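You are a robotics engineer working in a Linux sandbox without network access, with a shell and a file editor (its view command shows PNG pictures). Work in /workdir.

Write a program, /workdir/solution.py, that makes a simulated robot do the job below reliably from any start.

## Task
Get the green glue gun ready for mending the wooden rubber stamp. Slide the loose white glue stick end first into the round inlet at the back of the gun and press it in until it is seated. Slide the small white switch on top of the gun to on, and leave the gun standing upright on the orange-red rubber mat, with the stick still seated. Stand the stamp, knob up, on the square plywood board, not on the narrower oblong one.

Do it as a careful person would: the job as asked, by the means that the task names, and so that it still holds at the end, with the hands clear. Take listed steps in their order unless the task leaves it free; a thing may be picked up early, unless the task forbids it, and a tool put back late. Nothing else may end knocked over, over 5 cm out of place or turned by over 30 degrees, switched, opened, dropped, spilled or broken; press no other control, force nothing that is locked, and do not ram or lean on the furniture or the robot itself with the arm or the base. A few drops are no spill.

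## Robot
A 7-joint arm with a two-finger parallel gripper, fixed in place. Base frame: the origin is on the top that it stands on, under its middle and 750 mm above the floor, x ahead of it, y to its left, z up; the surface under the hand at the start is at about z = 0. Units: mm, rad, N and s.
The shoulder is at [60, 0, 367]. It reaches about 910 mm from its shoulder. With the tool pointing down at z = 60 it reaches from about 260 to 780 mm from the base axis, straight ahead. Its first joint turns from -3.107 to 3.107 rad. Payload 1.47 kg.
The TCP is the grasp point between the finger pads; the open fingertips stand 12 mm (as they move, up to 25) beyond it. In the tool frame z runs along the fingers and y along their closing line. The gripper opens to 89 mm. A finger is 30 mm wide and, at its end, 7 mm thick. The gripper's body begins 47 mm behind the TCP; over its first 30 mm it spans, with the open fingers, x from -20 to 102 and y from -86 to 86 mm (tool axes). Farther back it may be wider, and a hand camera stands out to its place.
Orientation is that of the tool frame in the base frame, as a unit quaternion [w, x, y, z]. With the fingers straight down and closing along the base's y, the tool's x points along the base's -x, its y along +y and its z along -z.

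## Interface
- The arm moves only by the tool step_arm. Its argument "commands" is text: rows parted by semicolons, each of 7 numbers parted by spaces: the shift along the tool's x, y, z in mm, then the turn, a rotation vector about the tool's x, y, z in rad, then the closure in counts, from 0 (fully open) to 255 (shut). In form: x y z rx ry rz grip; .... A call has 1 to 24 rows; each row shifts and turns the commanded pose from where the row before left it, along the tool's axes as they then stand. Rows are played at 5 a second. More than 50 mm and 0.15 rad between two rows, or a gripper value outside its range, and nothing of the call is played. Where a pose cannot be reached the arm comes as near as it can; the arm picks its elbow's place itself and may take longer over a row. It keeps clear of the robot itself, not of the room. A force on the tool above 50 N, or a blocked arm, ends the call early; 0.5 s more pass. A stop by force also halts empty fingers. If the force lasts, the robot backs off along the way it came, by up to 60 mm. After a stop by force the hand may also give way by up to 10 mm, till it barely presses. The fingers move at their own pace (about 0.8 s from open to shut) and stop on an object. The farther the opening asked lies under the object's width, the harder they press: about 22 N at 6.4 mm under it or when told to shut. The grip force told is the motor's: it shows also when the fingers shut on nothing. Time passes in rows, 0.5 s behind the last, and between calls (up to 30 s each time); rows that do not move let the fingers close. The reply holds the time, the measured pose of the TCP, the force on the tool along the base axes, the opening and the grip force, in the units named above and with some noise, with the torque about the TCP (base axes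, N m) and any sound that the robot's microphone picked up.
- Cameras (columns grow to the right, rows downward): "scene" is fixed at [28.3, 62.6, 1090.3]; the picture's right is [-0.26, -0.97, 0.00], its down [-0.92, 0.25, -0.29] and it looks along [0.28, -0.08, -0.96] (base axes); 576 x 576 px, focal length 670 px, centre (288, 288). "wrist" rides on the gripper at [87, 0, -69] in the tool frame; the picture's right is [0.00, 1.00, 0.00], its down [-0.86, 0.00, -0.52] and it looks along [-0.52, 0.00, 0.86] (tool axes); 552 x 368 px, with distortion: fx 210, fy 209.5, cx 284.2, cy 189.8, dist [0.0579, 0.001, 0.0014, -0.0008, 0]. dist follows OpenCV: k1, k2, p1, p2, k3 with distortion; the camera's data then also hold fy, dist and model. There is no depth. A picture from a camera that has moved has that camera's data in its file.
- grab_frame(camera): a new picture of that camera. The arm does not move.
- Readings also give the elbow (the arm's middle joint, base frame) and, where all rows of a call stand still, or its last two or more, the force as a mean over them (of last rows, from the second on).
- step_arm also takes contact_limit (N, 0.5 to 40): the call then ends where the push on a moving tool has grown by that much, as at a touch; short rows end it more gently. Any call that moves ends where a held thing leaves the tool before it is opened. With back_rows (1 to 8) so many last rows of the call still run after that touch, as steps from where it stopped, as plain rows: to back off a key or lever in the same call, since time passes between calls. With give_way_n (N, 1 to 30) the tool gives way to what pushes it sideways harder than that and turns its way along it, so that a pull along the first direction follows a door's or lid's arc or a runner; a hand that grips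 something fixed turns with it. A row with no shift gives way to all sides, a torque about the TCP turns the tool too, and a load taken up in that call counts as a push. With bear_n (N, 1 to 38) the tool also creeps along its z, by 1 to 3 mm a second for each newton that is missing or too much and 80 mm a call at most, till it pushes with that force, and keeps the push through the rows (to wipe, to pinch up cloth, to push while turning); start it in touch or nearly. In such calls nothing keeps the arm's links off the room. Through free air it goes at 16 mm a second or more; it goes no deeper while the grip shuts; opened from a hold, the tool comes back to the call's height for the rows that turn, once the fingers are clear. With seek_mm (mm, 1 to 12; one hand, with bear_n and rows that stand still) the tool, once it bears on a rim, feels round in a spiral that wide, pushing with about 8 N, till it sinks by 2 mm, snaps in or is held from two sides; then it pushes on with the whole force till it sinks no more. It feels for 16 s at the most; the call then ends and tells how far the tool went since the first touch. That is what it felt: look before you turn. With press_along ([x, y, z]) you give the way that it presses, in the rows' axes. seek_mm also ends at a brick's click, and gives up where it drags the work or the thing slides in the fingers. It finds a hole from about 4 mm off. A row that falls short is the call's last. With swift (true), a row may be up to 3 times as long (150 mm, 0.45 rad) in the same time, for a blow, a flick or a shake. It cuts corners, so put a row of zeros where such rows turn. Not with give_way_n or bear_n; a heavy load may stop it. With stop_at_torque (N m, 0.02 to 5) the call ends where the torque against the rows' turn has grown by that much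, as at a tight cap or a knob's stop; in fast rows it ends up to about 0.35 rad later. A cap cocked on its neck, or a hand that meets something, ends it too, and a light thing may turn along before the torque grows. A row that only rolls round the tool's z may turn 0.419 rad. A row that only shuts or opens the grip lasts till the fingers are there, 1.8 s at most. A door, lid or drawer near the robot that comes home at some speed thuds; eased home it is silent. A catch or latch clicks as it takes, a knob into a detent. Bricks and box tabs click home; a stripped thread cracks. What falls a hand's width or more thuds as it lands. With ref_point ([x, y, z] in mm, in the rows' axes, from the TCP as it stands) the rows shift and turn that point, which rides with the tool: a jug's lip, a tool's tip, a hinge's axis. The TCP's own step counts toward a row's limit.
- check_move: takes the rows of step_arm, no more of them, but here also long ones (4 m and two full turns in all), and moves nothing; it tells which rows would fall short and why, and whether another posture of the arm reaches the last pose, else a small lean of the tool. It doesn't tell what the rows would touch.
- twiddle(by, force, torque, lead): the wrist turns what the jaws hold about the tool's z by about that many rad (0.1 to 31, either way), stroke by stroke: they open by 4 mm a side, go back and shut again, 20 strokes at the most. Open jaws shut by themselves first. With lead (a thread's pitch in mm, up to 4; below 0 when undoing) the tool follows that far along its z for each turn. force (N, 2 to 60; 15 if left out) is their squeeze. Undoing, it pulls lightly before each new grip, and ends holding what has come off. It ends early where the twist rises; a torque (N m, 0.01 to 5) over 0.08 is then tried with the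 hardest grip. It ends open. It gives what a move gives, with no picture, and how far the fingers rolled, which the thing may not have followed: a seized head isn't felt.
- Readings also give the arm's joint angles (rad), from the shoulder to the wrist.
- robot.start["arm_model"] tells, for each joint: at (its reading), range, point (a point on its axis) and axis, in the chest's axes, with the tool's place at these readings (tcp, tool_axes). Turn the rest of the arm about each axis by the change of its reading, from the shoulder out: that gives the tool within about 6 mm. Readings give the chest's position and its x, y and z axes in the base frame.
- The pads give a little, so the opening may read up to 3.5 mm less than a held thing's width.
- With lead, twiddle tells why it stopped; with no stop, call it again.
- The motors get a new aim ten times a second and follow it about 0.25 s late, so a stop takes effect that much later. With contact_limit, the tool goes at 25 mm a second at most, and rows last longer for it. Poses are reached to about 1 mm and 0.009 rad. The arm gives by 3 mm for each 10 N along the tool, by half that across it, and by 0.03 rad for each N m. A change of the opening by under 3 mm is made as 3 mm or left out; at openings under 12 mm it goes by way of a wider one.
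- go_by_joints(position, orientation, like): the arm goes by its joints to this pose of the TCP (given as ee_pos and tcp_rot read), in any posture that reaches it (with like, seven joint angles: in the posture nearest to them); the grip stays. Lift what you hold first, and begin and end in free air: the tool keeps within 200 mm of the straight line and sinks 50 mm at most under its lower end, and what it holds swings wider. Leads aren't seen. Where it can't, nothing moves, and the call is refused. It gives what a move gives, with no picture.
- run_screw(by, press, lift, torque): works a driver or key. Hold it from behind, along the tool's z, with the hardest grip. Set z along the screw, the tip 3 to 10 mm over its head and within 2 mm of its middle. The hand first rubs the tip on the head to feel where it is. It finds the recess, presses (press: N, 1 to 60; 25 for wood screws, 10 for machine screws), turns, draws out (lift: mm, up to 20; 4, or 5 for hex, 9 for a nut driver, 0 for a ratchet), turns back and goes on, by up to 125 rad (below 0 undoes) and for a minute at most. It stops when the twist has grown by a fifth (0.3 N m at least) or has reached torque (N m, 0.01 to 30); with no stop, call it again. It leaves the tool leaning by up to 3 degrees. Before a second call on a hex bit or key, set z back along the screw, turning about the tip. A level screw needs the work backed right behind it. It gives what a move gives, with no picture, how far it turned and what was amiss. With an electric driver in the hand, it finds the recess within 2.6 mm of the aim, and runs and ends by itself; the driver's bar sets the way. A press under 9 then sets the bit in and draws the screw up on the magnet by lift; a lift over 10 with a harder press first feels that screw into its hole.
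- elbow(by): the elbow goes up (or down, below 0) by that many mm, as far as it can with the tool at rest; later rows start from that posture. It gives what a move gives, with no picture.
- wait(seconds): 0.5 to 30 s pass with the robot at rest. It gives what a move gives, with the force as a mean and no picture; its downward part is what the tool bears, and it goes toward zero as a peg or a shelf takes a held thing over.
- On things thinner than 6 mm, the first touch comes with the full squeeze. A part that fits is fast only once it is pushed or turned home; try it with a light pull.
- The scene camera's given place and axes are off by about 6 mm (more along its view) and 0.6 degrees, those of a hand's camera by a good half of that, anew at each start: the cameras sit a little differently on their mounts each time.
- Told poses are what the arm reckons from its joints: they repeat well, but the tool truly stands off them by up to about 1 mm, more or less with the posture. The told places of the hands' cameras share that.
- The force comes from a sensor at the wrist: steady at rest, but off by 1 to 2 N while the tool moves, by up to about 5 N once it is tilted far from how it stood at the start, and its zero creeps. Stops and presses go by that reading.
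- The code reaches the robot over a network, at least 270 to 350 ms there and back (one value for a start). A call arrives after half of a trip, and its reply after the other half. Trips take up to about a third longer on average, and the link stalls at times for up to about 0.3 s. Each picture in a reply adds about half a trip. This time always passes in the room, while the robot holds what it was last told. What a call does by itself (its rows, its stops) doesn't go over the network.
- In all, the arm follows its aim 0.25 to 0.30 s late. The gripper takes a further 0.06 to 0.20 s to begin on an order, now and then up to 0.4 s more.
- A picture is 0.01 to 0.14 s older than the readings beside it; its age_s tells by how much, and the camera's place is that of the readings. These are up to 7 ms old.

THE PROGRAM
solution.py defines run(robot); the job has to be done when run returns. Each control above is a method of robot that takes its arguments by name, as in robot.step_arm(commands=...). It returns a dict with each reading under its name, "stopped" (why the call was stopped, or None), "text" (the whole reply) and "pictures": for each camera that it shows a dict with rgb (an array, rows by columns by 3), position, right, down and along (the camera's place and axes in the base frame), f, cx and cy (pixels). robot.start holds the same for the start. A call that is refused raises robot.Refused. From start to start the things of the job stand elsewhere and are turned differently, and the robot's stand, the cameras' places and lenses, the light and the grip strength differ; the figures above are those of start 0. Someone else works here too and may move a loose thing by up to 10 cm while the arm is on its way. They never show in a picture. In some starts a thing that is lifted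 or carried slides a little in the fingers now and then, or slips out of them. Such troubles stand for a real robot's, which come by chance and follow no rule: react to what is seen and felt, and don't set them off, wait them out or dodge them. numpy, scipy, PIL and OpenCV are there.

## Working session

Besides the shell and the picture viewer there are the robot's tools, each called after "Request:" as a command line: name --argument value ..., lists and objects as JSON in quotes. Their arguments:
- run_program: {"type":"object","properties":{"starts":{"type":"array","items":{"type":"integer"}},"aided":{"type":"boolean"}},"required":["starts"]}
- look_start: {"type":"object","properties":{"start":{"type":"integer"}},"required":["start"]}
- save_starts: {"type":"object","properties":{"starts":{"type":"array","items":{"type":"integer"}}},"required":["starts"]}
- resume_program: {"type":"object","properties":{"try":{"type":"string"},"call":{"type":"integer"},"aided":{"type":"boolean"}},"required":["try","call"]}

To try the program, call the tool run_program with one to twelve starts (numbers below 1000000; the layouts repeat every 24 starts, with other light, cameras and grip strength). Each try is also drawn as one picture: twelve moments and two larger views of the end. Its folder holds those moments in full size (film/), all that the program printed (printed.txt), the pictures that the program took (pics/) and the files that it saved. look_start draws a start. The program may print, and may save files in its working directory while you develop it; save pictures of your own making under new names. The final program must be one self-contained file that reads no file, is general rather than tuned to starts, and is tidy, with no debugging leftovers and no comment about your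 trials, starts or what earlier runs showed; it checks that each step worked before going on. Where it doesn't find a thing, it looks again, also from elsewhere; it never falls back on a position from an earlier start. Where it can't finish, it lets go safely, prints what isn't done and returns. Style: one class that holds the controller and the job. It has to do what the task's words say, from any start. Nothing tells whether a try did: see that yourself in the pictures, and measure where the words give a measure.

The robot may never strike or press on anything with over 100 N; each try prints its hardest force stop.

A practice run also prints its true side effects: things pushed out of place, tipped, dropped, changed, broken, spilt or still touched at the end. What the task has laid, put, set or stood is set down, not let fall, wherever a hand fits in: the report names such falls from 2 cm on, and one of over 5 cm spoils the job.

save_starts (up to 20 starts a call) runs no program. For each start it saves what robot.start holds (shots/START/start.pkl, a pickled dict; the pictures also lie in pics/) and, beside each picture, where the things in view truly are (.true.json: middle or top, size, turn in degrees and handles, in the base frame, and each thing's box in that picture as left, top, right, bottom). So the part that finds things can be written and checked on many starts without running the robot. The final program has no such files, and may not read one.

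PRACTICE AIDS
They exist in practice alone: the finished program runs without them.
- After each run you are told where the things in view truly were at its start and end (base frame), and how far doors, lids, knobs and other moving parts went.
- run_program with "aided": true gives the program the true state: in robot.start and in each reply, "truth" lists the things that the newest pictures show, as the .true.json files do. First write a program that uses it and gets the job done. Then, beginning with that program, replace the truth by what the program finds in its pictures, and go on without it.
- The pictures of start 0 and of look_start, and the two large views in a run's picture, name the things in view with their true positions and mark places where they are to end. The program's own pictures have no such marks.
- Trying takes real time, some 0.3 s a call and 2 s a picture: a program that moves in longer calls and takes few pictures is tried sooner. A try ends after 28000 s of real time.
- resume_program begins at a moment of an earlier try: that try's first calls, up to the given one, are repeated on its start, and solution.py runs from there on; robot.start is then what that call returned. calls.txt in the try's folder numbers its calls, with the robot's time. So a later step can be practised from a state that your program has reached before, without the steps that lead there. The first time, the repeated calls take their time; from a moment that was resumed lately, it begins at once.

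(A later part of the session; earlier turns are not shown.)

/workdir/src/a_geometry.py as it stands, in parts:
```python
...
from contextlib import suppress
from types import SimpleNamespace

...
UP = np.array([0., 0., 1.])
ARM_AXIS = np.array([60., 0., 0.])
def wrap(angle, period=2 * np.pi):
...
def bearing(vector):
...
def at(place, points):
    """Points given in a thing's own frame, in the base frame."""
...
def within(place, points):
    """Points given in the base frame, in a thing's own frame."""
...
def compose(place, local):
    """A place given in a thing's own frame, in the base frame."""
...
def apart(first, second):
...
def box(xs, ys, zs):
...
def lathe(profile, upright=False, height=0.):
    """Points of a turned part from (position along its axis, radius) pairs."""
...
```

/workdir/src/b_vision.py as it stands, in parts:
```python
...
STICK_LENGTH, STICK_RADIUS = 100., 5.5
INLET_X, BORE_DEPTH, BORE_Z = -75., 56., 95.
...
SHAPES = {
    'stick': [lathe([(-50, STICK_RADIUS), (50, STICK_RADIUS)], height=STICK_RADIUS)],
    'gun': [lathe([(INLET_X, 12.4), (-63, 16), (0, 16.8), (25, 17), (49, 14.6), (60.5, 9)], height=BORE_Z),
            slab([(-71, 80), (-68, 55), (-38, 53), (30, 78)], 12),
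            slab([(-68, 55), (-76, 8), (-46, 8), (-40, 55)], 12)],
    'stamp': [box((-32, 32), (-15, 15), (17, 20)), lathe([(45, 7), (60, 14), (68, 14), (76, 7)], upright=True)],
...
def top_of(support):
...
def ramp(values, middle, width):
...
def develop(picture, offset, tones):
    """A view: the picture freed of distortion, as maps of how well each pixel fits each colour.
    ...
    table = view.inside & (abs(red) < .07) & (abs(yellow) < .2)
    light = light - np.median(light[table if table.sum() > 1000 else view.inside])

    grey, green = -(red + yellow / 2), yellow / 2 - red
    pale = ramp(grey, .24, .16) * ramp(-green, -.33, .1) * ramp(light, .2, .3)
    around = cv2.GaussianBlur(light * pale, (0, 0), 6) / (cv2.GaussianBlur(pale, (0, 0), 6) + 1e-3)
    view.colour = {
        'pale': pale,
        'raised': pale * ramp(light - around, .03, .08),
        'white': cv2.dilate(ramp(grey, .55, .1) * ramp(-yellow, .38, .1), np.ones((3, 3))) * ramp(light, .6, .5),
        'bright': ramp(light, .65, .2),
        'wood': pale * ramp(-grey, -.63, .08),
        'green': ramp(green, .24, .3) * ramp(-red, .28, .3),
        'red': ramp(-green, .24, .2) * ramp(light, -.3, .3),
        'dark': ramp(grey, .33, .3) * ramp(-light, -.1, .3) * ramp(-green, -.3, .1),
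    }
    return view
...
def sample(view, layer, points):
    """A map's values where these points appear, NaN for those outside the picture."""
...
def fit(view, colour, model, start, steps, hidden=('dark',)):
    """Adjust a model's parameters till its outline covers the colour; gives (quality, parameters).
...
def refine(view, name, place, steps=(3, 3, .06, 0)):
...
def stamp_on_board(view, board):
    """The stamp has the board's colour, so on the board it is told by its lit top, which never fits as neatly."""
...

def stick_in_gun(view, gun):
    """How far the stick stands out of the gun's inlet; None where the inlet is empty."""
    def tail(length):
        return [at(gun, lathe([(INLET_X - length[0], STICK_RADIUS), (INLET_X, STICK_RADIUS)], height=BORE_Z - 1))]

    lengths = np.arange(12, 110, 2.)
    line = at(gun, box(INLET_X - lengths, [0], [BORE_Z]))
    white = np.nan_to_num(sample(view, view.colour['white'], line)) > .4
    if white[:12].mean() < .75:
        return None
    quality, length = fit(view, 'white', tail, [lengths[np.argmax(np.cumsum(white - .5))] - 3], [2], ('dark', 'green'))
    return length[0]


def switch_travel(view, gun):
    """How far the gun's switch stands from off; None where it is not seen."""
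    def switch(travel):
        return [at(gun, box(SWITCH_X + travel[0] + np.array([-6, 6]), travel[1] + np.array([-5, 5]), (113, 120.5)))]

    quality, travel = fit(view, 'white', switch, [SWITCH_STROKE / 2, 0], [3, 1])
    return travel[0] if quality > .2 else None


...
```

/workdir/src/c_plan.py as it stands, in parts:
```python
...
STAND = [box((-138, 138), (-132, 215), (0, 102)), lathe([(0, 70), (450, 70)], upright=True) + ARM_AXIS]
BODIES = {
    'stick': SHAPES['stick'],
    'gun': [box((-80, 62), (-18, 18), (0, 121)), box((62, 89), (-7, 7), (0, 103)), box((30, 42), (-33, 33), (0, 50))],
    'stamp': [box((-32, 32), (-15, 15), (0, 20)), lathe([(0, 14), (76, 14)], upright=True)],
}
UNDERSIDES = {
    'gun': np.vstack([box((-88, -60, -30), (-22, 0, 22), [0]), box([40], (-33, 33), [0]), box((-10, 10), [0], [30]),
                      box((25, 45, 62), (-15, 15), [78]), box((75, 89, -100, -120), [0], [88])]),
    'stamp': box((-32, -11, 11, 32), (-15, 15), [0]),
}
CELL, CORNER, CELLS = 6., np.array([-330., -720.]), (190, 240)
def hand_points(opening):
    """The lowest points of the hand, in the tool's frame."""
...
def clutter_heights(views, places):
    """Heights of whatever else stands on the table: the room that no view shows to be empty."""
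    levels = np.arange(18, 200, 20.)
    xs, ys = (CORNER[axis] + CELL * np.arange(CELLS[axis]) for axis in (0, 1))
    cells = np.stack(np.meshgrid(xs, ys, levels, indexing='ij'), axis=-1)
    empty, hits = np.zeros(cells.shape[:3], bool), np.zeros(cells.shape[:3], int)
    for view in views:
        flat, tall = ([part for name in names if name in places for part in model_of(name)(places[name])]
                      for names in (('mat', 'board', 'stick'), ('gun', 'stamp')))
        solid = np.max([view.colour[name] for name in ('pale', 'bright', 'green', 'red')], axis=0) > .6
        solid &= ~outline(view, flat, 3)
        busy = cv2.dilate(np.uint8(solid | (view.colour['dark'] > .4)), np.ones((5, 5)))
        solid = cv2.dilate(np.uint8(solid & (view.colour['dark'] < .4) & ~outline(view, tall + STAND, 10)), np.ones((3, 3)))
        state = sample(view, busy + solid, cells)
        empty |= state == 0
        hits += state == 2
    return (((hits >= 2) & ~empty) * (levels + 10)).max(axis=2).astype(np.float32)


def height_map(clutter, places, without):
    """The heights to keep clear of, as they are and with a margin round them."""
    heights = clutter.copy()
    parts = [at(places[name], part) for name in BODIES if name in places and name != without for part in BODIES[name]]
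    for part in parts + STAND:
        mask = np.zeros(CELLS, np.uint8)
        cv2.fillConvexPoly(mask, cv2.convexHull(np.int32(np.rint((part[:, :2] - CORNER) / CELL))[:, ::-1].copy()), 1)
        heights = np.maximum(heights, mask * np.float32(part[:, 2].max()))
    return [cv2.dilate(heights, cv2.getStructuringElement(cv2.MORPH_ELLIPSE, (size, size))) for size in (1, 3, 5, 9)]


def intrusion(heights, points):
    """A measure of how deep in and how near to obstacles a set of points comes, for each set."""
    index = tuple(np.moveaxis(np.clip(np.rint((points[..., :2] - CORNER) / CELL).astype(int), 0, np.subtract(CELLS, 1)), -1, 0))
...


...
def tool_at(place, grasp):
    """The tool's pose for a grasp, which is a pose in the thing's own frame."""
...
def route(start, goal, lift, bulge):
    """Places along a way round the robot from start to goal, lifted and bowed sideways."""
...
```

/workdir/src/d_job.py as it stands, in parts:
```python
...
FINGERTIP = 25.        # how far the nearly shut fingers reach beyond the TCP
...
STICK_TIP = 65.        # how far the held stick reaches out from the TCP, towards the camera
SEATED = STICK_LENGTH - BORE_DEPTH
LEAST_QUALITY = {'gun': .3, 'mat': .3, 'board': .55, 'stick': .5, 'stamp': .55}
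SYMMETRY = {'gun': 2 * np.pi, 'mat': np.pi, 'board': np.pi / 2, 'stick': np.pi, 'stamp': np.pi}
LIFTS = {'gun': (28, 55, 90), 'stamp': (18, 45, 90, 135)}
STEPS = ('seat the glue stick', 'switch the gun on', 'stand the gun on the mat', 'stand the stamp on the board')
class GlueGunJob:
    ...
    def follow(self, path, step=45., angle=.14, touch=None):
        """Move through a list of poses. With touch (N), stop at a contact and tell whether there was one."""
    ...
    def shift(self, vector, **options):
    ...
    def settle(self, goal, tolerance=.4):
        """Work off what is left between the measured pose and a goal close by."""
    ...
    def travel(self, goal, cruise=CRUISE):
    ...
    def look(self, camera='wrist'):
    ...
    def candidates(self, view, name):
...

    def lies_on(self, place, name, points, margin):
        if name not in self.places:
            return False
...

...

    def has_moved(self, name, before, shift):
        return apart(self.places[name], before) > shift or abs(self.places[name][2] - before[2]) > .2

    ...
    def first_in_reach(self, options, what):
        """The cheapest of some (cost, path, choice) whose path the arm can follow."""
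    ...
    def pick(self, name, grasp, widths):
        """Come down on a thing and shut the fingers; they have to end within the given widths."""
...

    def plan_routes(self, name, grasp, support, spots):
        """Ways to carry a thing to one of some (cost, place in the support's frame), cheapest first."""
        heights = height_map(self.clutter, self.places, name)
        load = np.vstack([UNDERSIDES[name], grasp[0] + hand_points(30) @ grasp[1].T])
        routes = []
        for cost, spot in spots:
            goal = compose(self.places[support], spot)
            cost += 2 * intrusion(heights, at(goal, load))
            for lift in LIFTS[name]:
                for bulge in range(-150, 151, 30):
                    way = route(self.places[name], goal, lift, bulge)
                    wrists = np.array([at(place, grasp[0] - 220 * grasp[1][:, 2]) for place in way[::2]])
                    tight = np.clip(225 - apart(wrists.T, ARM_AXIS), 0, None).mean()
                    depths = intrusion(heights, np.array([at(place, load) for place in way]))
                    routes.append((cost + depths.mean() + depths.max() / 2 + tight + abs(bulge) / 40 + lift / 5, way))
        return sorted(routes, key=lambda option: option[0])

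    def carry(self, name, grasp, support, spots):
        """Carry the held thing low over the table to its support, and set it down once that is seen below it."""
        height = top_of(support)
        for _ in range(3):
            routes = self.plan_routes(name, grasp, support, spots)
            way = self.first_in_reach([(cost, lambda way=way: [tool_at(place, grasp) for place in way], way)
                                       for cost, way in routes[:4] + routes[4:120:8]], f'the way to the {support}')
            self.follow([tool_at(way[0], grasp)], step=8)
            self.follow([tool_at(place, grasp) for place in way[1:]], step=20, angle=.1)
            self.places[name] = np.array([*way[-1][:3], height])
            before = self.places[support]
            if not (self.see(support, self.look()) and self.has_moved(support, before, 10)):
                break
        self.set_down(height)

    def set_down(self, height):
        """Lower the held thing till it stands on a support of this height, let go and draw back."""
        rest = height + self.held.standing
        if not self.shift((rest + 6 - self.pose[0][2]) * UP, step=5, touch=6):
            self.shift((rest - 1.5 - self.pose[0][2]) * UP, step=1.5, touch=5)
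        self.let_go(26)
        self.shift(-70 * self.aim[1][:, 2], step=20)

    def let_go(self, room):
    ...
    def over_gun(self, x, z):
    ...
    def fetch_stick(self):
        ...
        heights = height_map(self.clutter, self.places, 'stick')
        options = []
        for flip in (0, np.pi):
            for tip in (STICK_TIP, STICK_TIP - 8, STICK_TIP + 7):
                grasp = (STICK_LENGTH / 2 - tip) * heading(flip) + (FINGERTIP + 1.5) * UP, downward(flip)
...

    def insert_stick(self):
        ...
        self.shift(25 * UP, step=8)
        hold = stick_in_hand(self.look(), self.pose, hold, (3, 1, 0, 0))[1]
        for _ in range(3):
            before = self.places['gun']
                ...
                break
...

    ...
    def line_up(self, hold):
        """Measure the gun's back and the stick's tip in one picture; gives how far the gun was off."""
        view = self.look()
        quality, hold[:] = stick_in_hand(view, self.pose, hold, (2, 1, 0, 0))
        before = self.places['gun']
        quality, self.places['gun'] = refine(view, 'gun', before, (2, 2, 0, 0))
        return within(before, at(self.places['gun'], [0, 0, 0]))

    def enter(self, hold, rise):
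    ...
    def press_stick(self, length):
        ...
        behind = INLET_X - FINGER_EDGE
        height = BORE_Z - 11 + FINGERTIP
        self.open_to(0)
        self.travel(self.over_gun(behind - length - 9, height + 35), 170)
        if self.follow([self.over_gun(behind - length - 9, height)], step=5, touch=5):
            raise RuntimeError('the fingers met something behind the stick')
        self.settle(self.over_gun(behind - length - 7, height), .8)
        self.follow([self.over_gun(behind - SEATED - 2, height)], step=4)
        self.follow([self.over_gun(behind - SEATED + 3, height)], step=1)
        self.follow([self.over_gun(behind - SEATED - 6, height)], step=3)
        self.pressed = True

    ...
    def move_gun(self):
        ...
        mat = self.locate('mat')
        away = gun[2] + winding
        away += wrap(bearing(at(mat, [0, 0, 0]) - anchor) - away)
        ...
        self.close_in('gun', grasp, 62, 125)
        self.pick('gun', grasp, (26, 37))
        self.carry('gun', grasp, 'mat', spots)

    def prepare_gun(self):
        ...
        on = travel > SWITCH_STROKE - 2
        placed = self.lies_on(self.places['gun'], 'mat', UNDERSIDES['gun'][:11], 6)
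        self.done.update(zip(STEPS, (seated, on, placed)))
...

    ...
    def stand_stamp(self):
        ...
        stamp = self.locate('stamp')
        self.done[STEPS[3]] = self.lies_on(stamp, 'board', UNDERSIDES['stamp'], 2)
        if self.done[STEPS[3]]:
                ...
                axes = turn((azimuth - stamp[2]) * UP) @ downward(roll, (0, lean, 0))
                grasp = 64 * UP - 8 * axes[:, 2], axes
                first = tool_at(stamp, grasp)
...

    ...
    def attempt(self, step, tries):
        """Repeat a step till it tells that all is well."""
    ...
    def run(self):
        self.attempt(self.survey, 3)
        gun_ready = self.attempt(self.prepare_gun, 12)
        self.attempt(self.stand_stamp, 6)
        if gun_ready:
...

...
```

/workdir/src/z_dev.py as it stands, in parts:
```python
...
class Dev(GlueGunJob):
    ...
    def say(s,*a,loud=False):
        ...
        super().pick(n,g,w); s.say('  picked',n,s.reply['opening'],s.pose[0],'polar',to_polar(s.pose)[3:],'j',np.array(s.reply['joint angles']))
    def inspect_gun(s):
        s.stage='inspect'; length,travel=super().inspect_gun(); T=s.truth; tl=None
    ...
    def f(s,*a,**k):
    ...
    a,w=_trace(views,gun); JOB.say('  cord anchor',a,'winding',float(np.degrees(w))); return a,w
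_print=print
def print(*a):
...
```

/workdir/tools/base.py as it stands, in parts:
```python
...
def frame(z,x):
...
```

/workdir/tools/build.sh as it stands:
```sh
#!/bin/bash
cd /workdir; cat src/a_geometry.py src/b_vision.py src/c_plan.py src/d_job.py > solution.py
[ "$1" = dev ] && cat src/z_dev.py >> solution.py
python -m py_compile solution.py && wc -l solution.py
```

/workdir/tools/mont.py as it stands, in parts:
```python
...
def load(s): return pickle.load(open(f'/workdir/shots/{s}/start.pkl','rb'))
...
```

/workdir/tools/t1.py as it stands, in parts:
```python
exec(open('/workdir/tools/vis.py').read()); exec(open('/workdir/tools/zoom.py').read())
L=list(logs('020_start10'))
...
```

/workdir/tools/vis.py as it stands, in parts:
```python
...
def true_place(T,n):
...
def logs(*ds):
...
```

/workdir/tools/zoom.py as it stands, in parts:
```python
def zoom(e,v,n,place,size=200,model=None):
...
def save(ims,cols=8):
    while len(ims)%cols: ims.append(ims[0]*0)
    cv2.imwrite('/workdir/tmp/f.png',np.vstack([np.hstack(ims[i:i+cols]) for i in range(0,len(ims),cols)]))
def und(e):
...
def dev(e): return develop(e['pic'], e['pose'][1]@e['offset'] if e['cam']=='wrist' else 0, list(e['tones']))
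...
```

View /workdir/tmp/sheet.png

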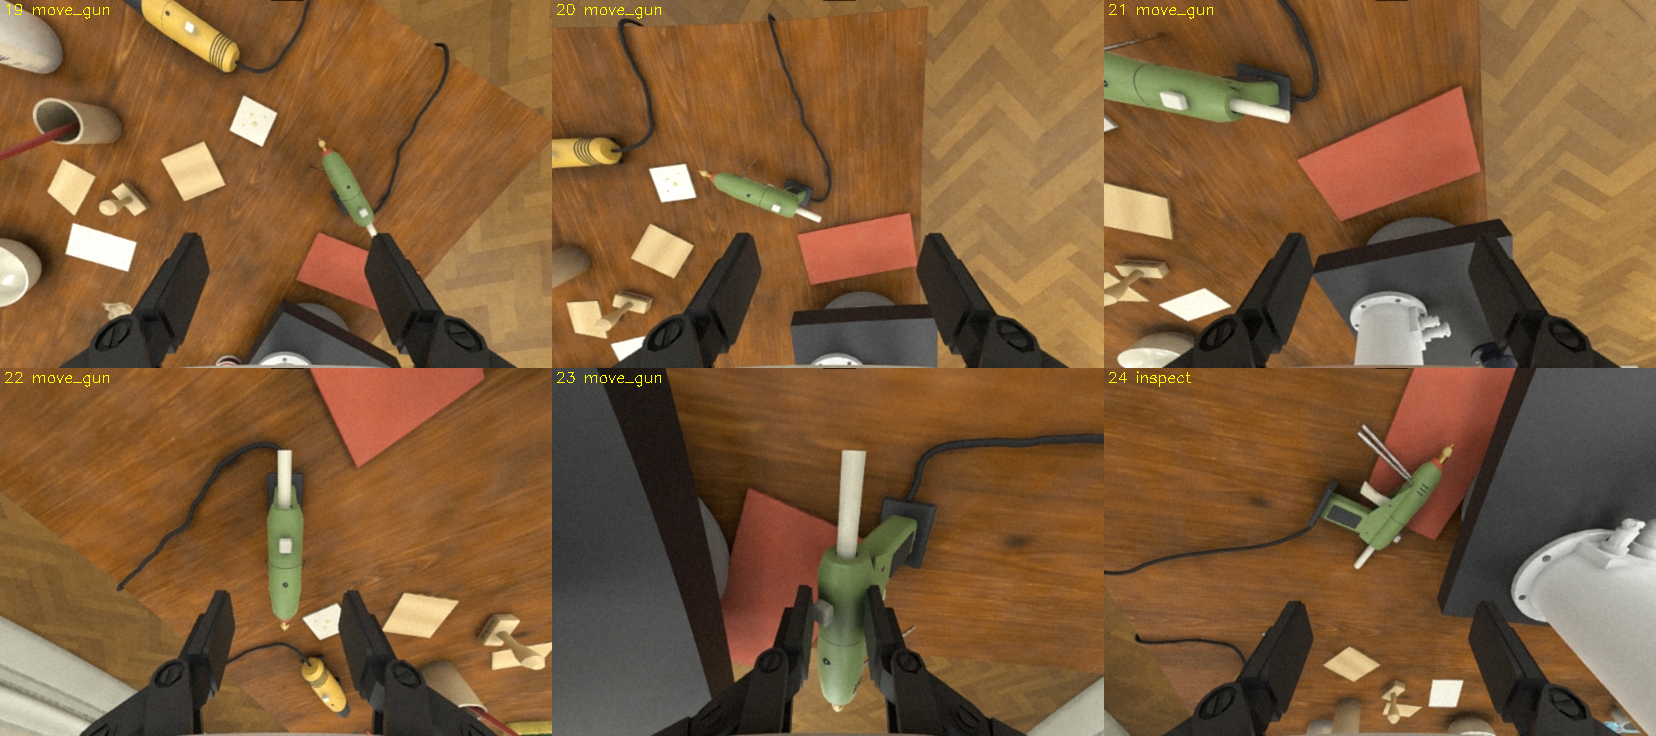

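```bash
cd /workdir && cat > tools/path.py <<'E'
import sys,pickle,numpy as np
c,P=pickle.load(open(f'runs/{sys.argv[1]}/clutter.pkl','rb'))
for k,(st,t,pose,F,T,op,j,h) in enumerate(P):
    if (float(sys.argv[2])<=t<=float(sys.argv[3])) if len(sys.argv)>3 else sys.argv[2] in [p[-1] for p in P[max(k-1,0):k+2]]: print(f'{t:.1f}',st,np.round(pose[0],1),'yaw',round(np.degrees(np.arctan2(pose[1][1,0],pose[1][0,0]))),'F',F,'T(tool)',np.round(np.array(T)@pose[1],2),op,h)
E
for s in 0 1 2; do echo == $s; python tools/path.py 021_start$s gun; done;  python tools/path.py 021_start0 stamp; cat runs/021_start3/calls.txt | sed -n '95,102p' | cut -c1-300; ls runs/021_start3 runs/021_start3/film
```

```text
== 0
171.6 move_gun [ 485.7 -169.9   87.5] yaw -17 F [-0.6, -0.7, 0.3] T(tool) [ 0.07  0.05 -0.01] 29.6 None
174.5 move_gun [ 485.3 -168.7  148. ] yaw -17 F [0.1, -0.2, -2.5] T(tool) [0.01 0.02 0.01] 29.6 gun
179.9 move_gun [ 238.4 -239.9  148.7] yaw -47 F [0.6, -0.9, -2.3] T(tool) [ 0.1   0.07 -0.02] 29.6 gun
183.5 move_gun [ 238.  -240.6   99.8] yaw -47 F [0.4, -0.5, -2.0] T(tool) [ 0.04  0.01 -0.03] 29.6 gun
185.6 move_gun [ 238.2 -240.3   92.8] yaw -47 F [0.8, -0.3, 0.0] T(tool) [ 0.11 -0.03  0.02] 29.6 gun
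187.5 move_gun [ 238.  -240.4   91.7] yaw -47 F [-0.1, -0.1, 0.3] T(tool) [ 0.03  0.01 -0.01] 38.0 None
227.3 move_gun [ 238.9 -239.4   93. ] yaw -46 F [0.2, -0.7, 0.9] T(tool) [ 0.03 -0.01  0.  ] 29.6 None
231.0 move_gun [ 238.7 -239.7  179.7] yaw -46 F [-0.2, -0.2, 0.4] T(tool) [ 0.05 -0.01  0.01] 0.0 gun
232.7 recover [ 238.7 -239.4  230.3] yaw -46 F [0.4, 0.1, 0.3] T(tool) [-0.04 -0.03 -0.  ] 0.0 None
289.1 move_gun [ 273.1 -259.6   93.3] yaw -41 F [0.1, 0.4, 1.0] T(tool) [0.01 0.06 0.03] 29.6 None
292.2 move_gun [ 273.1 -258.7  147.8] yaw -41 F [-0.2, -0.3, 0.4] T(tool) [0.06 0.01 0.01] 0.0 gun
293.9 recover [ 272.7 -259.1  230.3] yaw -41 F [-0.1, -0.1, 0.4] T(tool) [0.02 0.02 0.  ] 0.0 None
394.1 move_gun [ 251.1 -240.5   93.2] yaw -39 F [-0.1, -0.1, 1.1] T(tool) [ 0.   -0.04 -0.01] 29.6 None
397.8 move_gun [ 251.3 -240.3  183.4] yaw -39 F [0.4, -0.4, -2.8] T(tool) [0.02 0.1  0.01] 29.6 gun
402.8 move_gun [ 238.  -239.5  183. ] yaw -47 F [0.7, -1.0, -2.3] T(tool) [ 0.09  0.   -0.02] 29.6 gun
408.4 move_gun [ 239.  -239.    98.9] yaw -47 F [0.0, 0.0, -2.2] T(tool) [ 0.03  0.08 -0.02] 29.6 gun
410.5 move_gun [ 239.3 -239.    94.1] yaw -47 F [0.2, -0.1, -2.1] T(tool) [ 0.    0.06 -0.01] 29.6 gun
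413.1 move_gun [ 238.5 -238.6   93.9] yaw -47 F [0.0, -0.2, 0.0] T(tool) [ 0.04 -0.01 -0.01] 37.2 None
== 1
151.0 move_gun [440.9 189.8  87.2] yaw 163 F [0.8, 0.6, 0.3] T(tool) [-0.02  0.02  0.  ] 29.7 None
153.2 move_gun [440.2 190.6 120.8] yaw 163 F [1.0, 0.1, -2.9] T(tool) [ 0.01  0.03 -0.  ] 29.7 gun
158.1 move_gun [371.7 -70.5 121.5] yaw 118 F [2.1, 0.8, -3.4] T(tool) [-0.04  0.03 -0.15] 29.7 gun
160.4 move_gun [372.9 -70.9  99.3] yaw 118 F [1.5, 0.6, -2.6] T(tool) [-0.06  0.01 -0.12] 29.7 gun
162.7 move_gun [372.7 -70.3  93.4] yaw 118 F [1.2, 0.5, -2.3] T(tool) [-0.08  0.06 -0.14] 29.7 gun
164.1 move_gun [371.8 -71.   93.3] yaw 118 F [0.6, -0.1, -0.4] T(tool) [0.06 0.06 0.01] 38.1 None
== 2
186.5 move_gun [ 412.9 -122.    86.7] yaw -160 F [-0.2, -0.4, -0.1] T(tool) [-0.07 -0.06 -0.02] 29.6 None
188.9 move_gun [ 412.6 -122.8  121.1] yaw -160 F [0.2, -0.4, -3.1] T(tool) [-0.07 -0.02 -0.01] 29.6 gun
193.8 move_gun [ 142.3 -191.6  120.5] yaw -128 F [0.9, -1.1, -2.8] T(tool) [ 0.01 -0.1   0.09] 29.6 gun
196.4 move_gun [ 141.9 -191.9   98.6] yaw -128 F [0.7, -1.1, -3.1] T(tool) [ 0.02 -0.1   0.09] 29.6 gun
198.4 move_gun [ 141.9 -192.2   93.7] yaw -128 F [1.1, -1.1, -2.5] T(tool) [ 0.   -0.08  0.08] 29.6 gun
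199.8 move_gun [ 142.  -192.5   93.6] yaw -128 F [0.3, -1.3, -0.3] T(tool) [-0.03 -0.05  0.  ] 38.5 None
450.2 stand_stamp [155.4 328.3  72. ] yaw 74 F [-0.2, -0.5, 0.7] T(tool) [-0.    0.02  0.  ] 27.5 None
452.2 stand_stamp [154.9 328.1  94.9] yaw 74 F [-0.5, -0.1, -0.1] T(tool) [-0.07  0.03  0.  ] 27.5 stamp
458.0 stand_stamp [448.1 199.3  94.6] yaw 104 F [-0.8, -0.6, -0.1] T(tool) [-0.15  0.05 -0.01] 22.1 stamp
459.5 stand_stamp [480.2 203.9  94.1] yaw 106 F [-0.4, -0.7, 0.4] T(tool) [-0.12  0.08 -0.01] 0.0 stamp
461.6 recover [479.9 203.9 230.3] yaw 106 F [-0.1, -0.2, 0.4] T(tool) [-0.03  0.01 -0.  ] 0.0 None
95 159.7 s step_arm
96 160.0 s grab_frame
97 161.3 s step_arm
98 162.6 s step_arm
99 163.9 s step_arm
100 165.6 s step_arm
101 171.2 s step_arm
102 172.3 s step_arm
runs/021_start3:
calls.txt
clutter.pkl
dev.txt
film
film.png
log.pkl
pics
printed.txt
solution.py

runs/021_start3/film:
00_0s.png
01_38s.png
02_77s.png
03_117s.png
04_171s.png
05_224s.png
06_329s.png
07_458s.png
08_580s.png
09_629s.png
10_679s.png
11_774s.png
```

```bash
cd /workdir
cat > tools/t_map.py <<'E'
exec(open('/workdir/tools/vis.py').read())
ims=[]
for d in sys.argv[1:]:
    c,P=pickle.load(open(f'runs/{d}/clutter.pkl','rb')); L=list(logs(d)); e=L[8]
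    S=[x for x in L[:8] if x['cam']=='wrist']
    vs=[develop(x['pic'],x['pose'][1]@e['offset'],list(e['tones'])) for x in S]
    c=clutter_heights(vs,e['places'])
    h=height_map(c,e['places'],None)[0]
    im=cv2.applyColorMap(np.uint8(np.clip(h*1.3,0,255)),cv2.COLORMAP_JET); im[h==0]=40
    im=cv2.resize(im,None,fx=2.5,fy=2.5,interpolation=cv2.INTER_NEAREST)
    px=lambda p:tuple(int(v) for v in ((np.array(p[:2])-CORNER)/CELL*2.5+1.25)[::-1])
    for n in ('mat','board'): cv2.polylines(im,[cv2.convexHull(np.int32([px(q) for q in at(e['places'][n],SHAPES[n][0])]))],True,(255,255,255),1)
    for a,b in zip(P,P[1:]):
        if a[-1] and b[-1]: cv2.line(im,px(a[2][0]),px(b[2][0]),(255,0,255),1)
    im=im[::-1,::-1].copy()
    for n,t in L[-1]['truth'].items():
        p=t.get('centre',t.get('top')); x,y=px(p)
        if not any(k in n for k in ('gun','switch','stick','rest','stamp','coaster')): cv2.putText(im,n.split()[-1],(im.shape[1]-x,im.shape[0]-y),0,.35,(255,255,255),1)
    cv2.putText(im,d,(3,14),0,.5,(0,255,255),1); ims.append(im)
while len(ims)%3: ims.append(ims[0]*0)
cv2.imwrite('tmp/f.png',np.vstack([np.hstack(ims[i:i+3]) for i in range(0,len(ims),3)]))
E
python tools/t_map.py 021_start0 021_start1 021_start2 021_start3
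```

```text
(no output)
```

View /workdir/tmp/f.png

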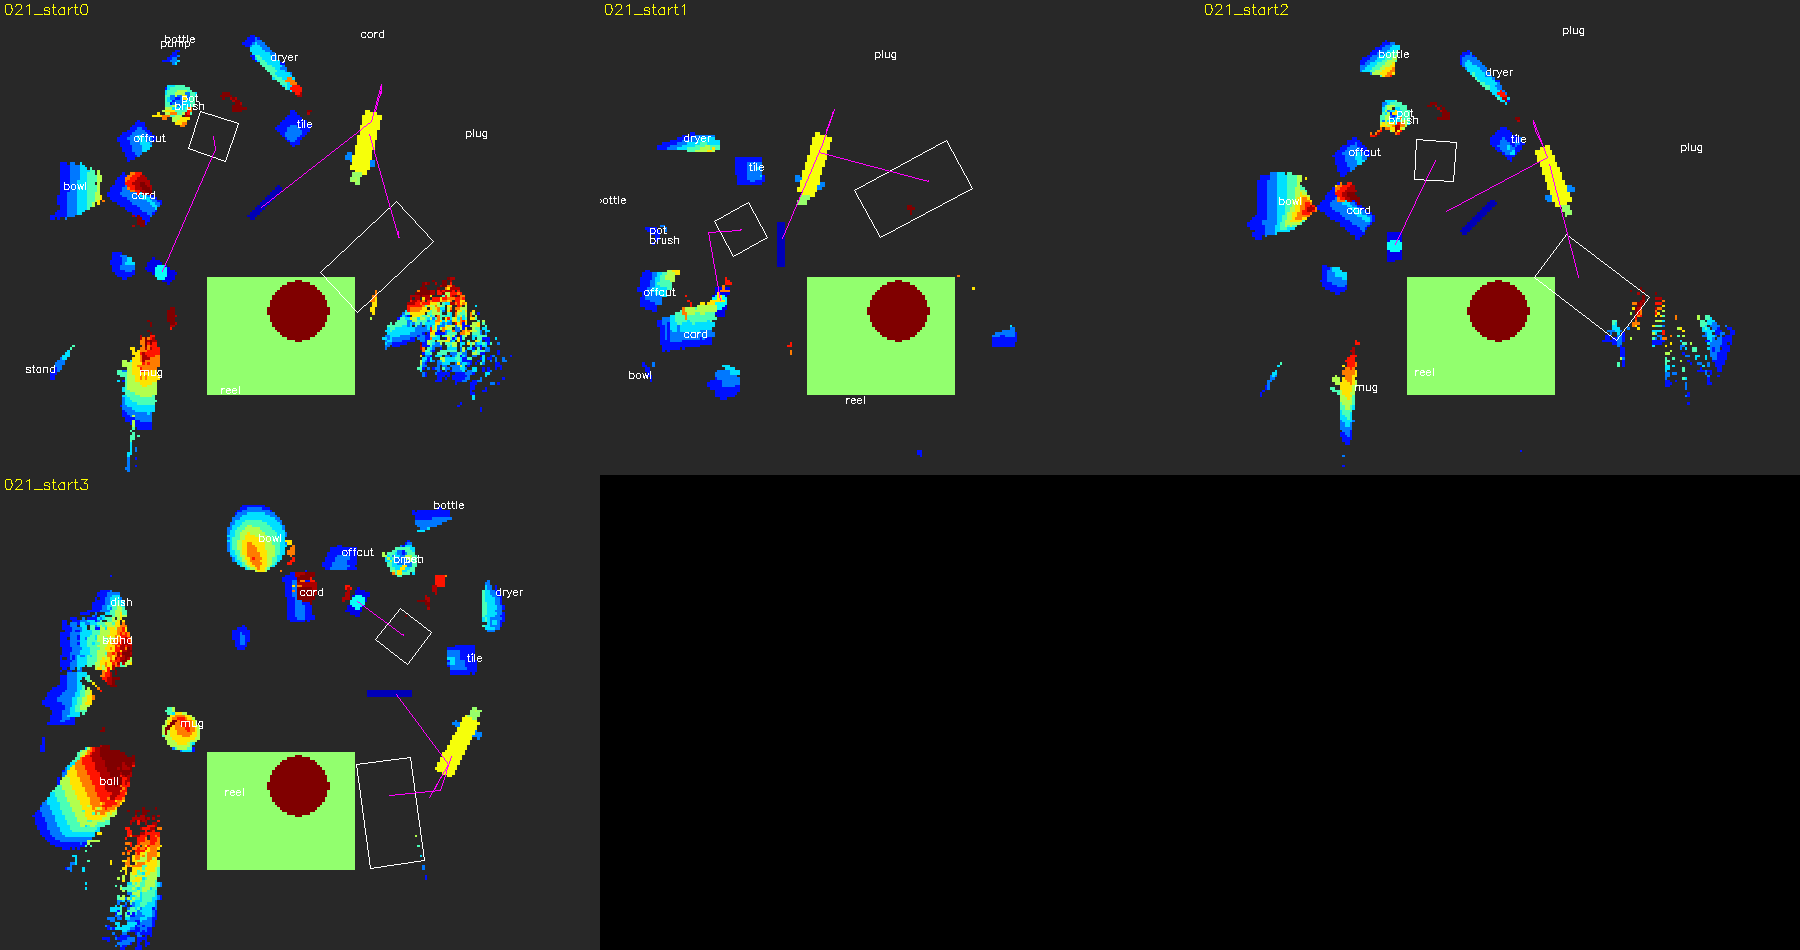

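```bash
cd /workdir && python - <<'E'
s=open('src/c_plan.py').read()
s=s.replace("""    return (((hits >= 2) & ~empty) * (levels + 10)).max(axis=2).astype(np.float32)
""","""    heights, footing = np.zeros(CELLS, np.float32), np.ones(CELLS, np.uint8)
    for index, level in enumerate(levels):
        layer = (hits[..., index] >= 2) & ~empty[..., index] & (footing > 0)
        heights[layer] = level + 10
        footing = cv2.dilate(np.uint8(layer), np.ones((5, 5)))
    return heights
""")
old=s[s.index("def height_map"):s.index("def intrusion")]
s=s.replace(old,'''def footprint(part):
    mask = np.zeros(CELLS, np.uint8)
    corners = np.int32(np.rint((part[:, :2] - CORNER) / CELL))
    return cv2.fillConvexPoly(mask, cv2.convexHull(corners[:, ::-1].copy()), 1) > 0


def height_map(clutter, places, without):
    """The heights to keep clear of, as they are and with growing margins round them."""
    heights = clutter.copy()
    for name in {'mat', 'board'} & set(places):
        heights[footprint(at(places[name], 1.2 * SHAPES[name][0]))] = 0
    bodies = [at(places[name], part) for name in set(BODIES) & set(places) - {without} for part in BODIES[name]]
    for part in bodies + STAND:
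        heights = np.maximum(heights, footprint(part) * np.float32(part[:, 2].max()))
    return [cv2.dilate(heights, cv2.getStructuringElement(cv2.MORPH_ELLIPSE, (size, size))) for size in (1, 3, 5, 9)]


''')
s=s.replace("""    'gun': np.vstack([box((-88, -60, -30), (-22, 0, 22), [0]), box([40], (-33, 33), [0]), box((-10, 10), [0], [30]),
                      box((25, 45, 62), (-15, 15), [78]), box((75, 89, -100, -120), [0], [88])]),
    'stamp': box((-32, -11, 11, 32), (-15, 15), [0]),
""","""    'gun': np.vstack([FEET['gun'], box((-10, 10), [0], [30]), box((25, 45, 62), (-15, 15), [78]),
                      box((75, 89, -100, -120), [0], [88])]),
    'stamp': FEET['stamp'],
""")
s=s.replace("UNDERSIDES = {","""FEET = {
    'gun': np.vstack([box((-88, -60, -30), (-22, 0, 22), [0]), box([40], (-33, 33), [0])]),
    'stamp': box((-32, -11, 11, 32), (-15, 15), [0]),
}
UNDERSIDES = {""")
s+='''

def margin_on(support, points):
    """How far inside the edges of a support some points lie, given in its own frame."""
    return (SHAPES[support][0][:, :2].max(axis=0) - abs(points[:, :2])).min()


def spots_on_mat(gun, mat, anchor, winding, heights):
    """Where the gun may stand on the mat, as (cost, place in the mat's frame), sparing its cord and what is near."""
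    away = gun[2] + winding
    away += wrap(bearing(at(mat, [0, 0, 0]) - anchor) - away)
    spots = []
    for turns, skew, along, across in product(range(-2, 3), (0, -.25, .25), range(-20, 51, 10), (0, -16, 16)):
        angle = gun[2] + wrap(mat[2] - gun[2], np.pi) + turns * np.pi + skew - mat[2]
        spot = np.array([along * np.cos(angle), across, angle, top_of('mat')])
        goal, margin = compose(mat, spot), margin_on('mat', at(spot, FEET['gun']))
        twist = abs(goal[2] - away)
        if margin > 12 and twist < 2.4:
            cord = apart(at(goal, [-90, 0, 0]), anchor) - apart(mat, anchor)
            cost = cord / 6 + 100 * max(0, twist - 1.4) + 3 * abs(goal[2] - gun[2]) - margin + abs(along) / 4 + 60
            spots.append((cost + 2 * intrusion(heights, at(goal, UNDERSIDES['gun'])), spot))
    return sorted(spots, key=lambda entry: entry[0])[:4]
'''
open('src/c_plan.py','w').write(s)

s=open('src/a_geometry.py').read()
s=s.replace("from types import","from itertools import product\nfrom types import")
open('src/a_geometry.py','w').write(s)

s=open('src/b_vision.py').read()
old=s[s.index("def stick_in_gun"):s.index("def switch_travel")]
s=s.replace(old,'''def droop(length):
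    """How far the end of a stick that stands out of the inlet by this length hangs below the bore's axis."""
    return 1.2 + 2.2 * length / max(STICK_LENGTH - length, 15) * np.clip((length - 48) / 4, 0, 1)


def stick_in_gun(view, gun):
    """How far the stick stands out of the gun's inlet; None where the inlet is empty."""
    def tail(length):
        points = lathe([(INLET_X - length[0], STICK_RADIUS), (INLET_X, STICK_RADIUS)], height=BORE_Z)
        points[:len(points) // 2, 2] -= droop(length[0])
        return [at(gun, points)]

    lengths = np.arange(14, 100, 2.)
    line = at(gun, [[INLET_X - length, 0, BORE_Z - droop(length)] for length in lengths])
    white = np.nan_to_num(sample(view, view.colour['white'], line)) > .4
    if white[:12].mean() < .75:
        return None
    return fit(view, 'white', tail, [lengths[np.argmax(np.cumsum(white - .5))] - 3], [2], ('dark', 'green'))[1][0]


''')
open('src/b_vision.py','w').write(s)

s=open('src/d_job.py').read()
def rep(a,b,new):
    global s
    i=s.index(a); j=s.index(b,i)
    s=s[:i]+new+s[j:]
s=s.replace("LIFTS = {'gun': (28, 55, 90), 'stamp': (18, 45, 90, 135)}","LIFTS = {'gun': (13, 40, 90), 'stamp': (19, 42, 90, 135)}")
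rep("    def lies_on","    def has_moved",'''    def lies_on(self, support, points, margin):
        return support in self.places and margin_on(support, within(self.places[support], points)) > margin

    def on_its_support(self, view, name, quality, place):
        """Fit a thing again where it turns out to stand higher or lower than was assumed."""
        foot = at(place, [[-30 * (name == 'gun'), 0, 0]])
        height = max([top_of(flat) for flat in ('mat', 'board') if name in BODIES and self.lies_on(flat, foot, 0)] + [0])
        return (quality, place) if place[3] == height else refine(view, name, [*place[:3], height])

    def see(self, name, view):
        """Bring a thing's place up to date from a view; tells whether the view shows it."""
        known = self.places[name]
        fits = [self.on_its_support(view, name, *refine(view, name, known))]
        if fits[0][0] < LEAST_QUALITY[name] + .25 or apart(fits[0][1], known) > 10:
            fits += [self.on_its_support(view, name, quality, place) for quality, place in self.candidates(view, name)
                     if apart(place, known) < 220]
        quality, place = max(fits, key=lambda entry: entry[0])
        if quality < LEAST_QUALITY[name]:
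            return False
        place[2] = known[2] + wrap(place[2] - known[2], SYMMETRY[name])
        self.places[name] = place
        return True

''')
rep("    def plan_routes","    def set_down",'''    def plan_routes(self, name, grasp, support, spots):
        """Ways to carry a thing to one of some (cost, place in the support's frame), cheapest first."""
        heights = height_map(self.clutter, self.places, name)
        load = np.vstack([UNDERSIDES[name], grasp[0] + hand_points(30) @ grasp[1].T])
        routes = []
        for (cost, spot), lift, bulge in product(spots, LIFTS[name], range(-150, 151, 30)):
            start, goal = self.places[name], compose(self.places[support], spot)
            way = route(start, goal, lift, bulge)
            wrists = np.array([at(place, grasp[0] - 220 * grasp[1][:, 2]) for place in way[::2]])
            tight = np.clip(225 - apart(wrists.T, ARM_AXIS), 0, None).mean()
            depths = intrusion(heights, np.array([at(place, load) for place in [start, *way, goal]]))
            cost += depths[-1] + depths.mean() + depths.max() / 2 + tight + abs(bulge) / 15 + lift / 2
            routes.append((cost, way))
        return sorted(routes, key=lambda option: option[0])

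    def has_slid(self, outline):
        """Whether the held thing has moved in the fingers; the gun shows it by leaving its outline in the picture."""
        if abs(self.reply['opening'] - self.held.width) > 1.5:
            return True
        return outline is not None and self.look().colour['green'][outline].mean() < .86

    def carry(self, name, grasp, support, spots):
        """Carry the held thing low over the table in short, checked steps and set it down on its support."""
        outline = None
        if name == 'gun':
            view, before = self.look(), self.places[name]
            if not self.see(name, view) or self.has_moved(name, before, 10):
                raise RuntimeError('the gun is not held where it should be')
            self.places[name], outline = before, (view.colour['green'] > .9) & view.inside
        for _ in range(3):
            routes = self.plan_routes(name, grasp, support, spots)
            way = self.first_in_reach([(cost, lambda way=way: [tool_at(place, grasp) for place in way], way)
                                       for cost, way in routes[:4] + routes[4:120:8]], f'the way to the {support}')
            for place in in_steps(way):
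                self.follow([tool_at(place, grasp)], step=10, angle=.09)
                self.places[name] = np.array([*place[:3], 0])
                if self.has_slid(outline):
                    self.set_down(0)
                    raise RuntimeError(f'the {name} has slid in the fingers')
            before = self.places[support]
            if not (self.see(support, self.look()) and self.has_moved(support, before, 10)):
                break
        self.places[name][3] = top_of(support)
        self.set_down(top_of(support))

''')
rep("        if not self.shift((rest + 6","        self.let_go(26)",'''        if not self.shift((rest + 6 - self.pose[0][2]) * UP, step=4, touch=4):
            self.shift((rest - 1.5 - self.pose[0][2]) * UP, step=1.5, touch=4)
''')
rep("        away = gun[2] + winding","        options = []\n        for flip in (0, np.pi):\n            grasp = np.array([-43","""        spots = spots_on_mat(gun, mat, anchor, winding, height_map(self.clutter, self.places, 'gun'))
""")
s=s.replace("self.lies_on(self.places['gun'], 'mat', UNDERSIDES['gun'][:11], 6)","self.lies_on('mat', at(self.places['gun'], FEET['gun']), 3)")
s=s.replace("self.lies_on(stamp, 'board', UNDERSIDES['stamp'], 2)","self.lies_on('board', at(stamp, FEET['stamp']), 1)")
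s=s.replace("grasp = 64 * UP - 8 * axes[:, 2], axes","grasp = KNOB_Z * UP - (FINGERTIP - 8) * axes[:, 2], axes")
s=s.replace("SEATED = ","KNOB_Z = 62.           # where the stamp's knob is widest\nSEATED = ",1)
rep("        self.follow([self.over_gun(behind - SEATED - 2","        self.pressed = True","""        height += max(0, droop(length) - 2)
        self.follow([self.over_gun(behind - SEATED - 2, height)], step=3)
        self.follow([self.over_gun(behind - SEATED + 3, height)], step=1)
        self.follow([self.over_gun(behind - SEATED - 6, height)], step=3)
""")
s=s.replace("height = BORE_Z - 11 + FINGERTIP","height = BORE_Z - droop(length) - 9 + FINGERTIP")
s=s.replace("self.settle(self.over_gun(behind - length - 7, height), .8)","self.settle(self.over_gun(behind - length - 3, height), .8)")
s=s.replace("self.attempt(self.prepare_gun, 12)","self.attempt(self.prepare_gun, 20)").replace("self.attempt(self.stand_stamp, 6)","self.attempt(self.stand_stamp, 10)")
s=s.replace("""        hold = stick_in_hand(self.look(), self.pose, hold, (3, 1, 0, 0))[1]
""","""        view = self.look()
        quality, hold = max((stick_in_hand(view, self.pose, hold + [shift, 0, 0, 0], (3, 1, 0, 0)) for shift in (0, -10, 10)),
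                            key=lambda entry: entry[0])
        if quality < .2 or not 48 < hold[0] < 84:
            raise RuntimeError('the stick is not held where it should be')
""")
open('src/d_job.py','w').write(s)
s=open('src/c_plan.py').read()
s=s.replace("def margin_on",'''def in_steps(way):
    """Places along a way, from its first to its last, about 26 mm or 0.22 rad apart."""
    covered = np.cumsum([0, *np.linalg.norm(np.diff(way[:, :3], axis=0) / (26, 26, .22), axis=1)])
    marks = np.linspace(0, covered[-1], int(covered[-1]) + 2)
    return np.column_stack([np.interp(marks, covered, column) for column in way.T])


def margin_on''')
open('src/c_plan.py','w').write(s)
s=open('src/z_dev.py').read()
s=s.replace("    def inspect_gun(s):","""    def has_slid(s,outline):
        n=len(s.log); r=super().has_slid(outline)
        if len(s.log)>n:
            e=s.log[-1]; s.lines[-1]+=f" F {s.reply['ft_force']} keep {develop(e['pic'],0,list(e['tones'])).colour['green'][outline].mean():.2f}"
        if r: s.say('  slid',s.reply['opening'],s.pose[0])
        return r
    def inspect_gun(s):""")
s=s.replace("_print=print","""_sih=stick_in_hand
def stick_in_hand(*a):
    r=_sih(*a); JOB.say(f'    hold q={r[0]:.2f}',r[1]); return r
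_print=print""")
open('src/z_dev.py','w').write(s)
E
tools/build.sh dev
cat > tools/t1.py <<'E'
exec(open('/workdir/tools/vis.py').read()); exec(open('/workdir/tools/zoom.py').read())
L=list(logs('021_start2')); ims=[]
def paint(v): return cv2.cvtColor(np.uint8(v.colour['raised']*255),cv2.COLOR_GRAY2BGR)
for d,k in (('021_start2',33),('021_start2',34),('021_start1',-2),('021_start1',-3),('021_start0',55),('021_start0',56),('021_start0',57),('021_start0',60)):
    e=list(logs(d))[k]; v=dev(e)
    q,pp=stamp_on_board(v,e['places']['board'])
    print(k,round(q,2),np.round(pp-true_place(e['truth'],'stamp'),2))
    ims.append(zoom(e,v,'stamp top',pp,240))
save(ims)
for d,k in (('021_start0',26),('021_start0',49),('021_start2',26),('021_start3',23)):
    e=list(logs(d))[k]; v=dev(e); g=true_place(e['truth'],'gun'); g[3]=e['pose'][0][2]-87
    q,p=refine(v,'gun',g); print(d,k,q,np.round(p-g,2))
for k in (27,32,39,41,43):
    e=list(logs('021_start0'))[k]; v=dev(e); print(k,stick_in_gun(v,refine(v,'gun',e['places']['gun'])[1]))
E
python tools/t1.py
```

```text
1139 solution.py
33 0.45 [13.93 27.72  0.58  5.  ]
34 0.91 [-3.7   2.29  3.12  5.  ]
-2 0.84 [-1.38  0.8   3.12  5.  ]
-3 0.84 [-1.54  1.    3.13  5.  ]
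55 0.52 [ 7.49 26.4  -1.1   5.  ]
56 0.85 [21.08 13.96  0.17  5.  ]
57 0.44 [0.13 5.2  1.47 5.  ]
60 0.4 [0.57 7.13 1.4  5.  ]
021_start0 26 0.09844549423662514 [ 3.2  -1.8   0.01  0.  ]
021_start0 49 0.17047692209001164 [ 2.69 -2.18  0.01  0.  ]
021_start2 26 0.5849218057971066 [ 0.05 -0.31 -0.    0.  ]
021_start3 23 0.09706473214281226 [ -3.87 -14.18   0.56   0.  ]
27 44.75
32 64.09375
39 83.5625
41 71.0
43 61.53125
```

View /workdir/tmp/f.png

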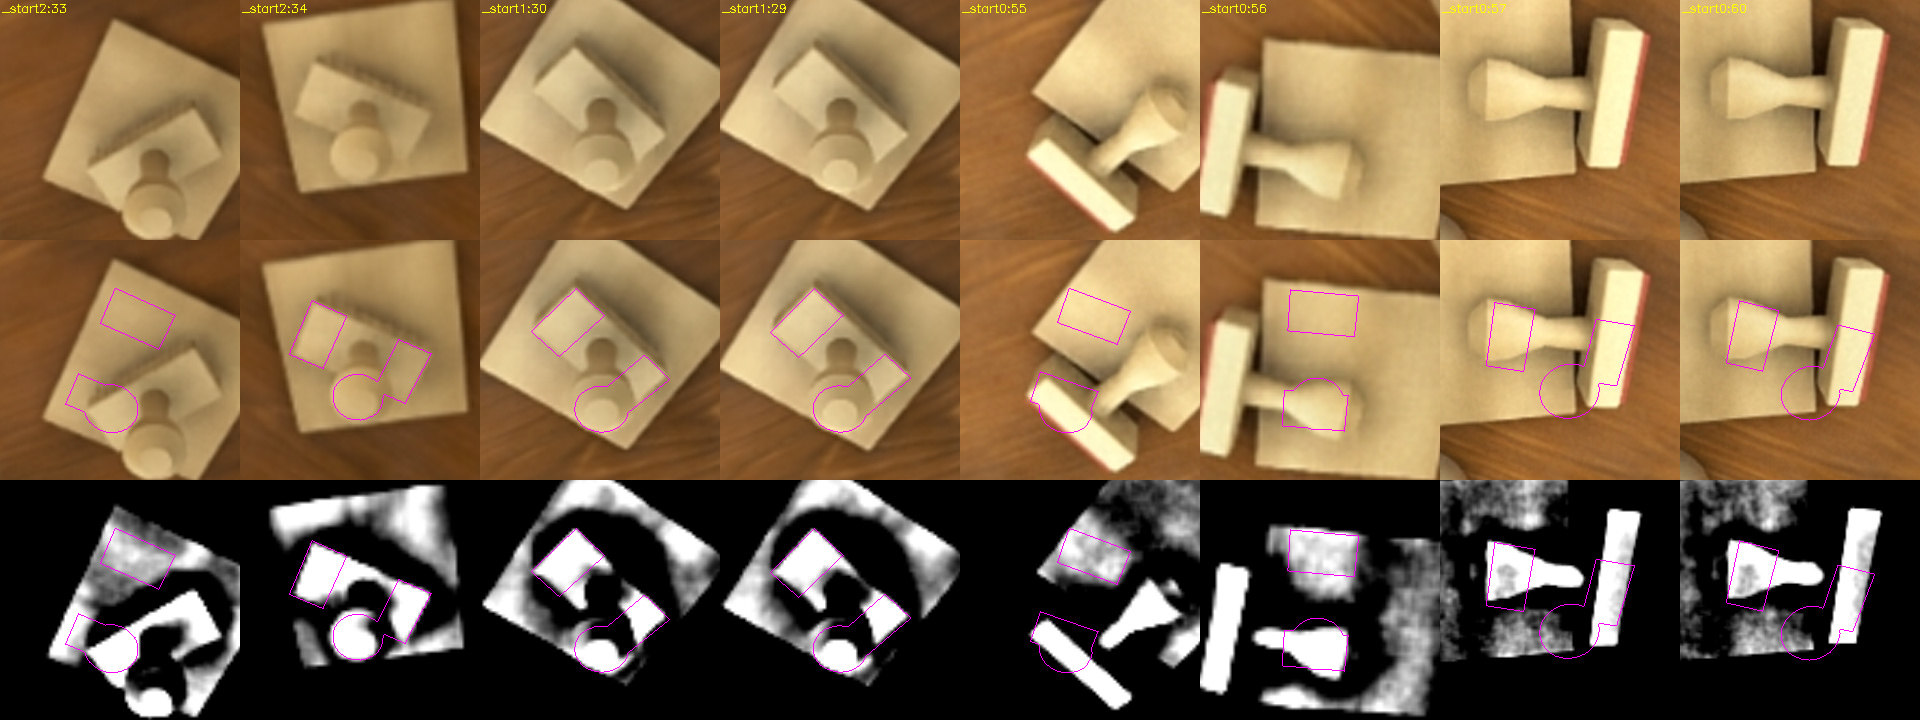

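```bash
cd /workdir && python - <<'E'
s=open('src/d_job.py').read()
i=s.index("        outline = None\n"); j=s.index("        for _ in range(3):\n            routes")
s=s[:i]+"        silhouette = self.look().colour['green'] > .9 if name == 'gun' else None\n"+s[j:]
s=s.replace("self.has_slid(outline)","self.has_slid(silhouette)").replace("def has_slid(self, outline)","def has_slid(self, silhouette)")
s=s.replace("return outline is not None and self.look().colour['green'][outline]","return silhouette is not None and self.look().colour['green'][silhouette]")
s=s.replace("self.pick('gun', grasp, (26, 37))","self.pick('gun', grasp, (26.5, 32.5))")
s=s.replace("""        self.travel(self.over_gun(behind - length - 9, height + 35), 170)
        if self.follow([self.over_gun(behind - length - 9, height)], step=5, touch=5):""","""        start = behind - length - droop(length) - 7
        self.travel(self.over_gun(start, height + 35), 170)
        if self.follow([self.over_gun(start, height)], step=5, touch=5):""")
s=s.replace("self.settle(self.over_gun(behind - length - 3, height), .8)","self.settle(self.over_gun(start + 4, height), .8)")
s=s.replace("height += max(0, droop(length) - 2)","height += droop(length) - droop(SEATED)")
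open('src/d_job.py','w').write(s)
s=open('src/b_vision.py').read()
s=s.replace("return 1.2 + 2.2 * length","return .6 + 2.1 * length")
s=s.replace("ramp(light - around, .03, .08)","ramp(light - around, .04, .14)")
open('src/b_vision.py','w').write(s)
E
tools/build.sh dev
```

```text
1135 solution.py
```

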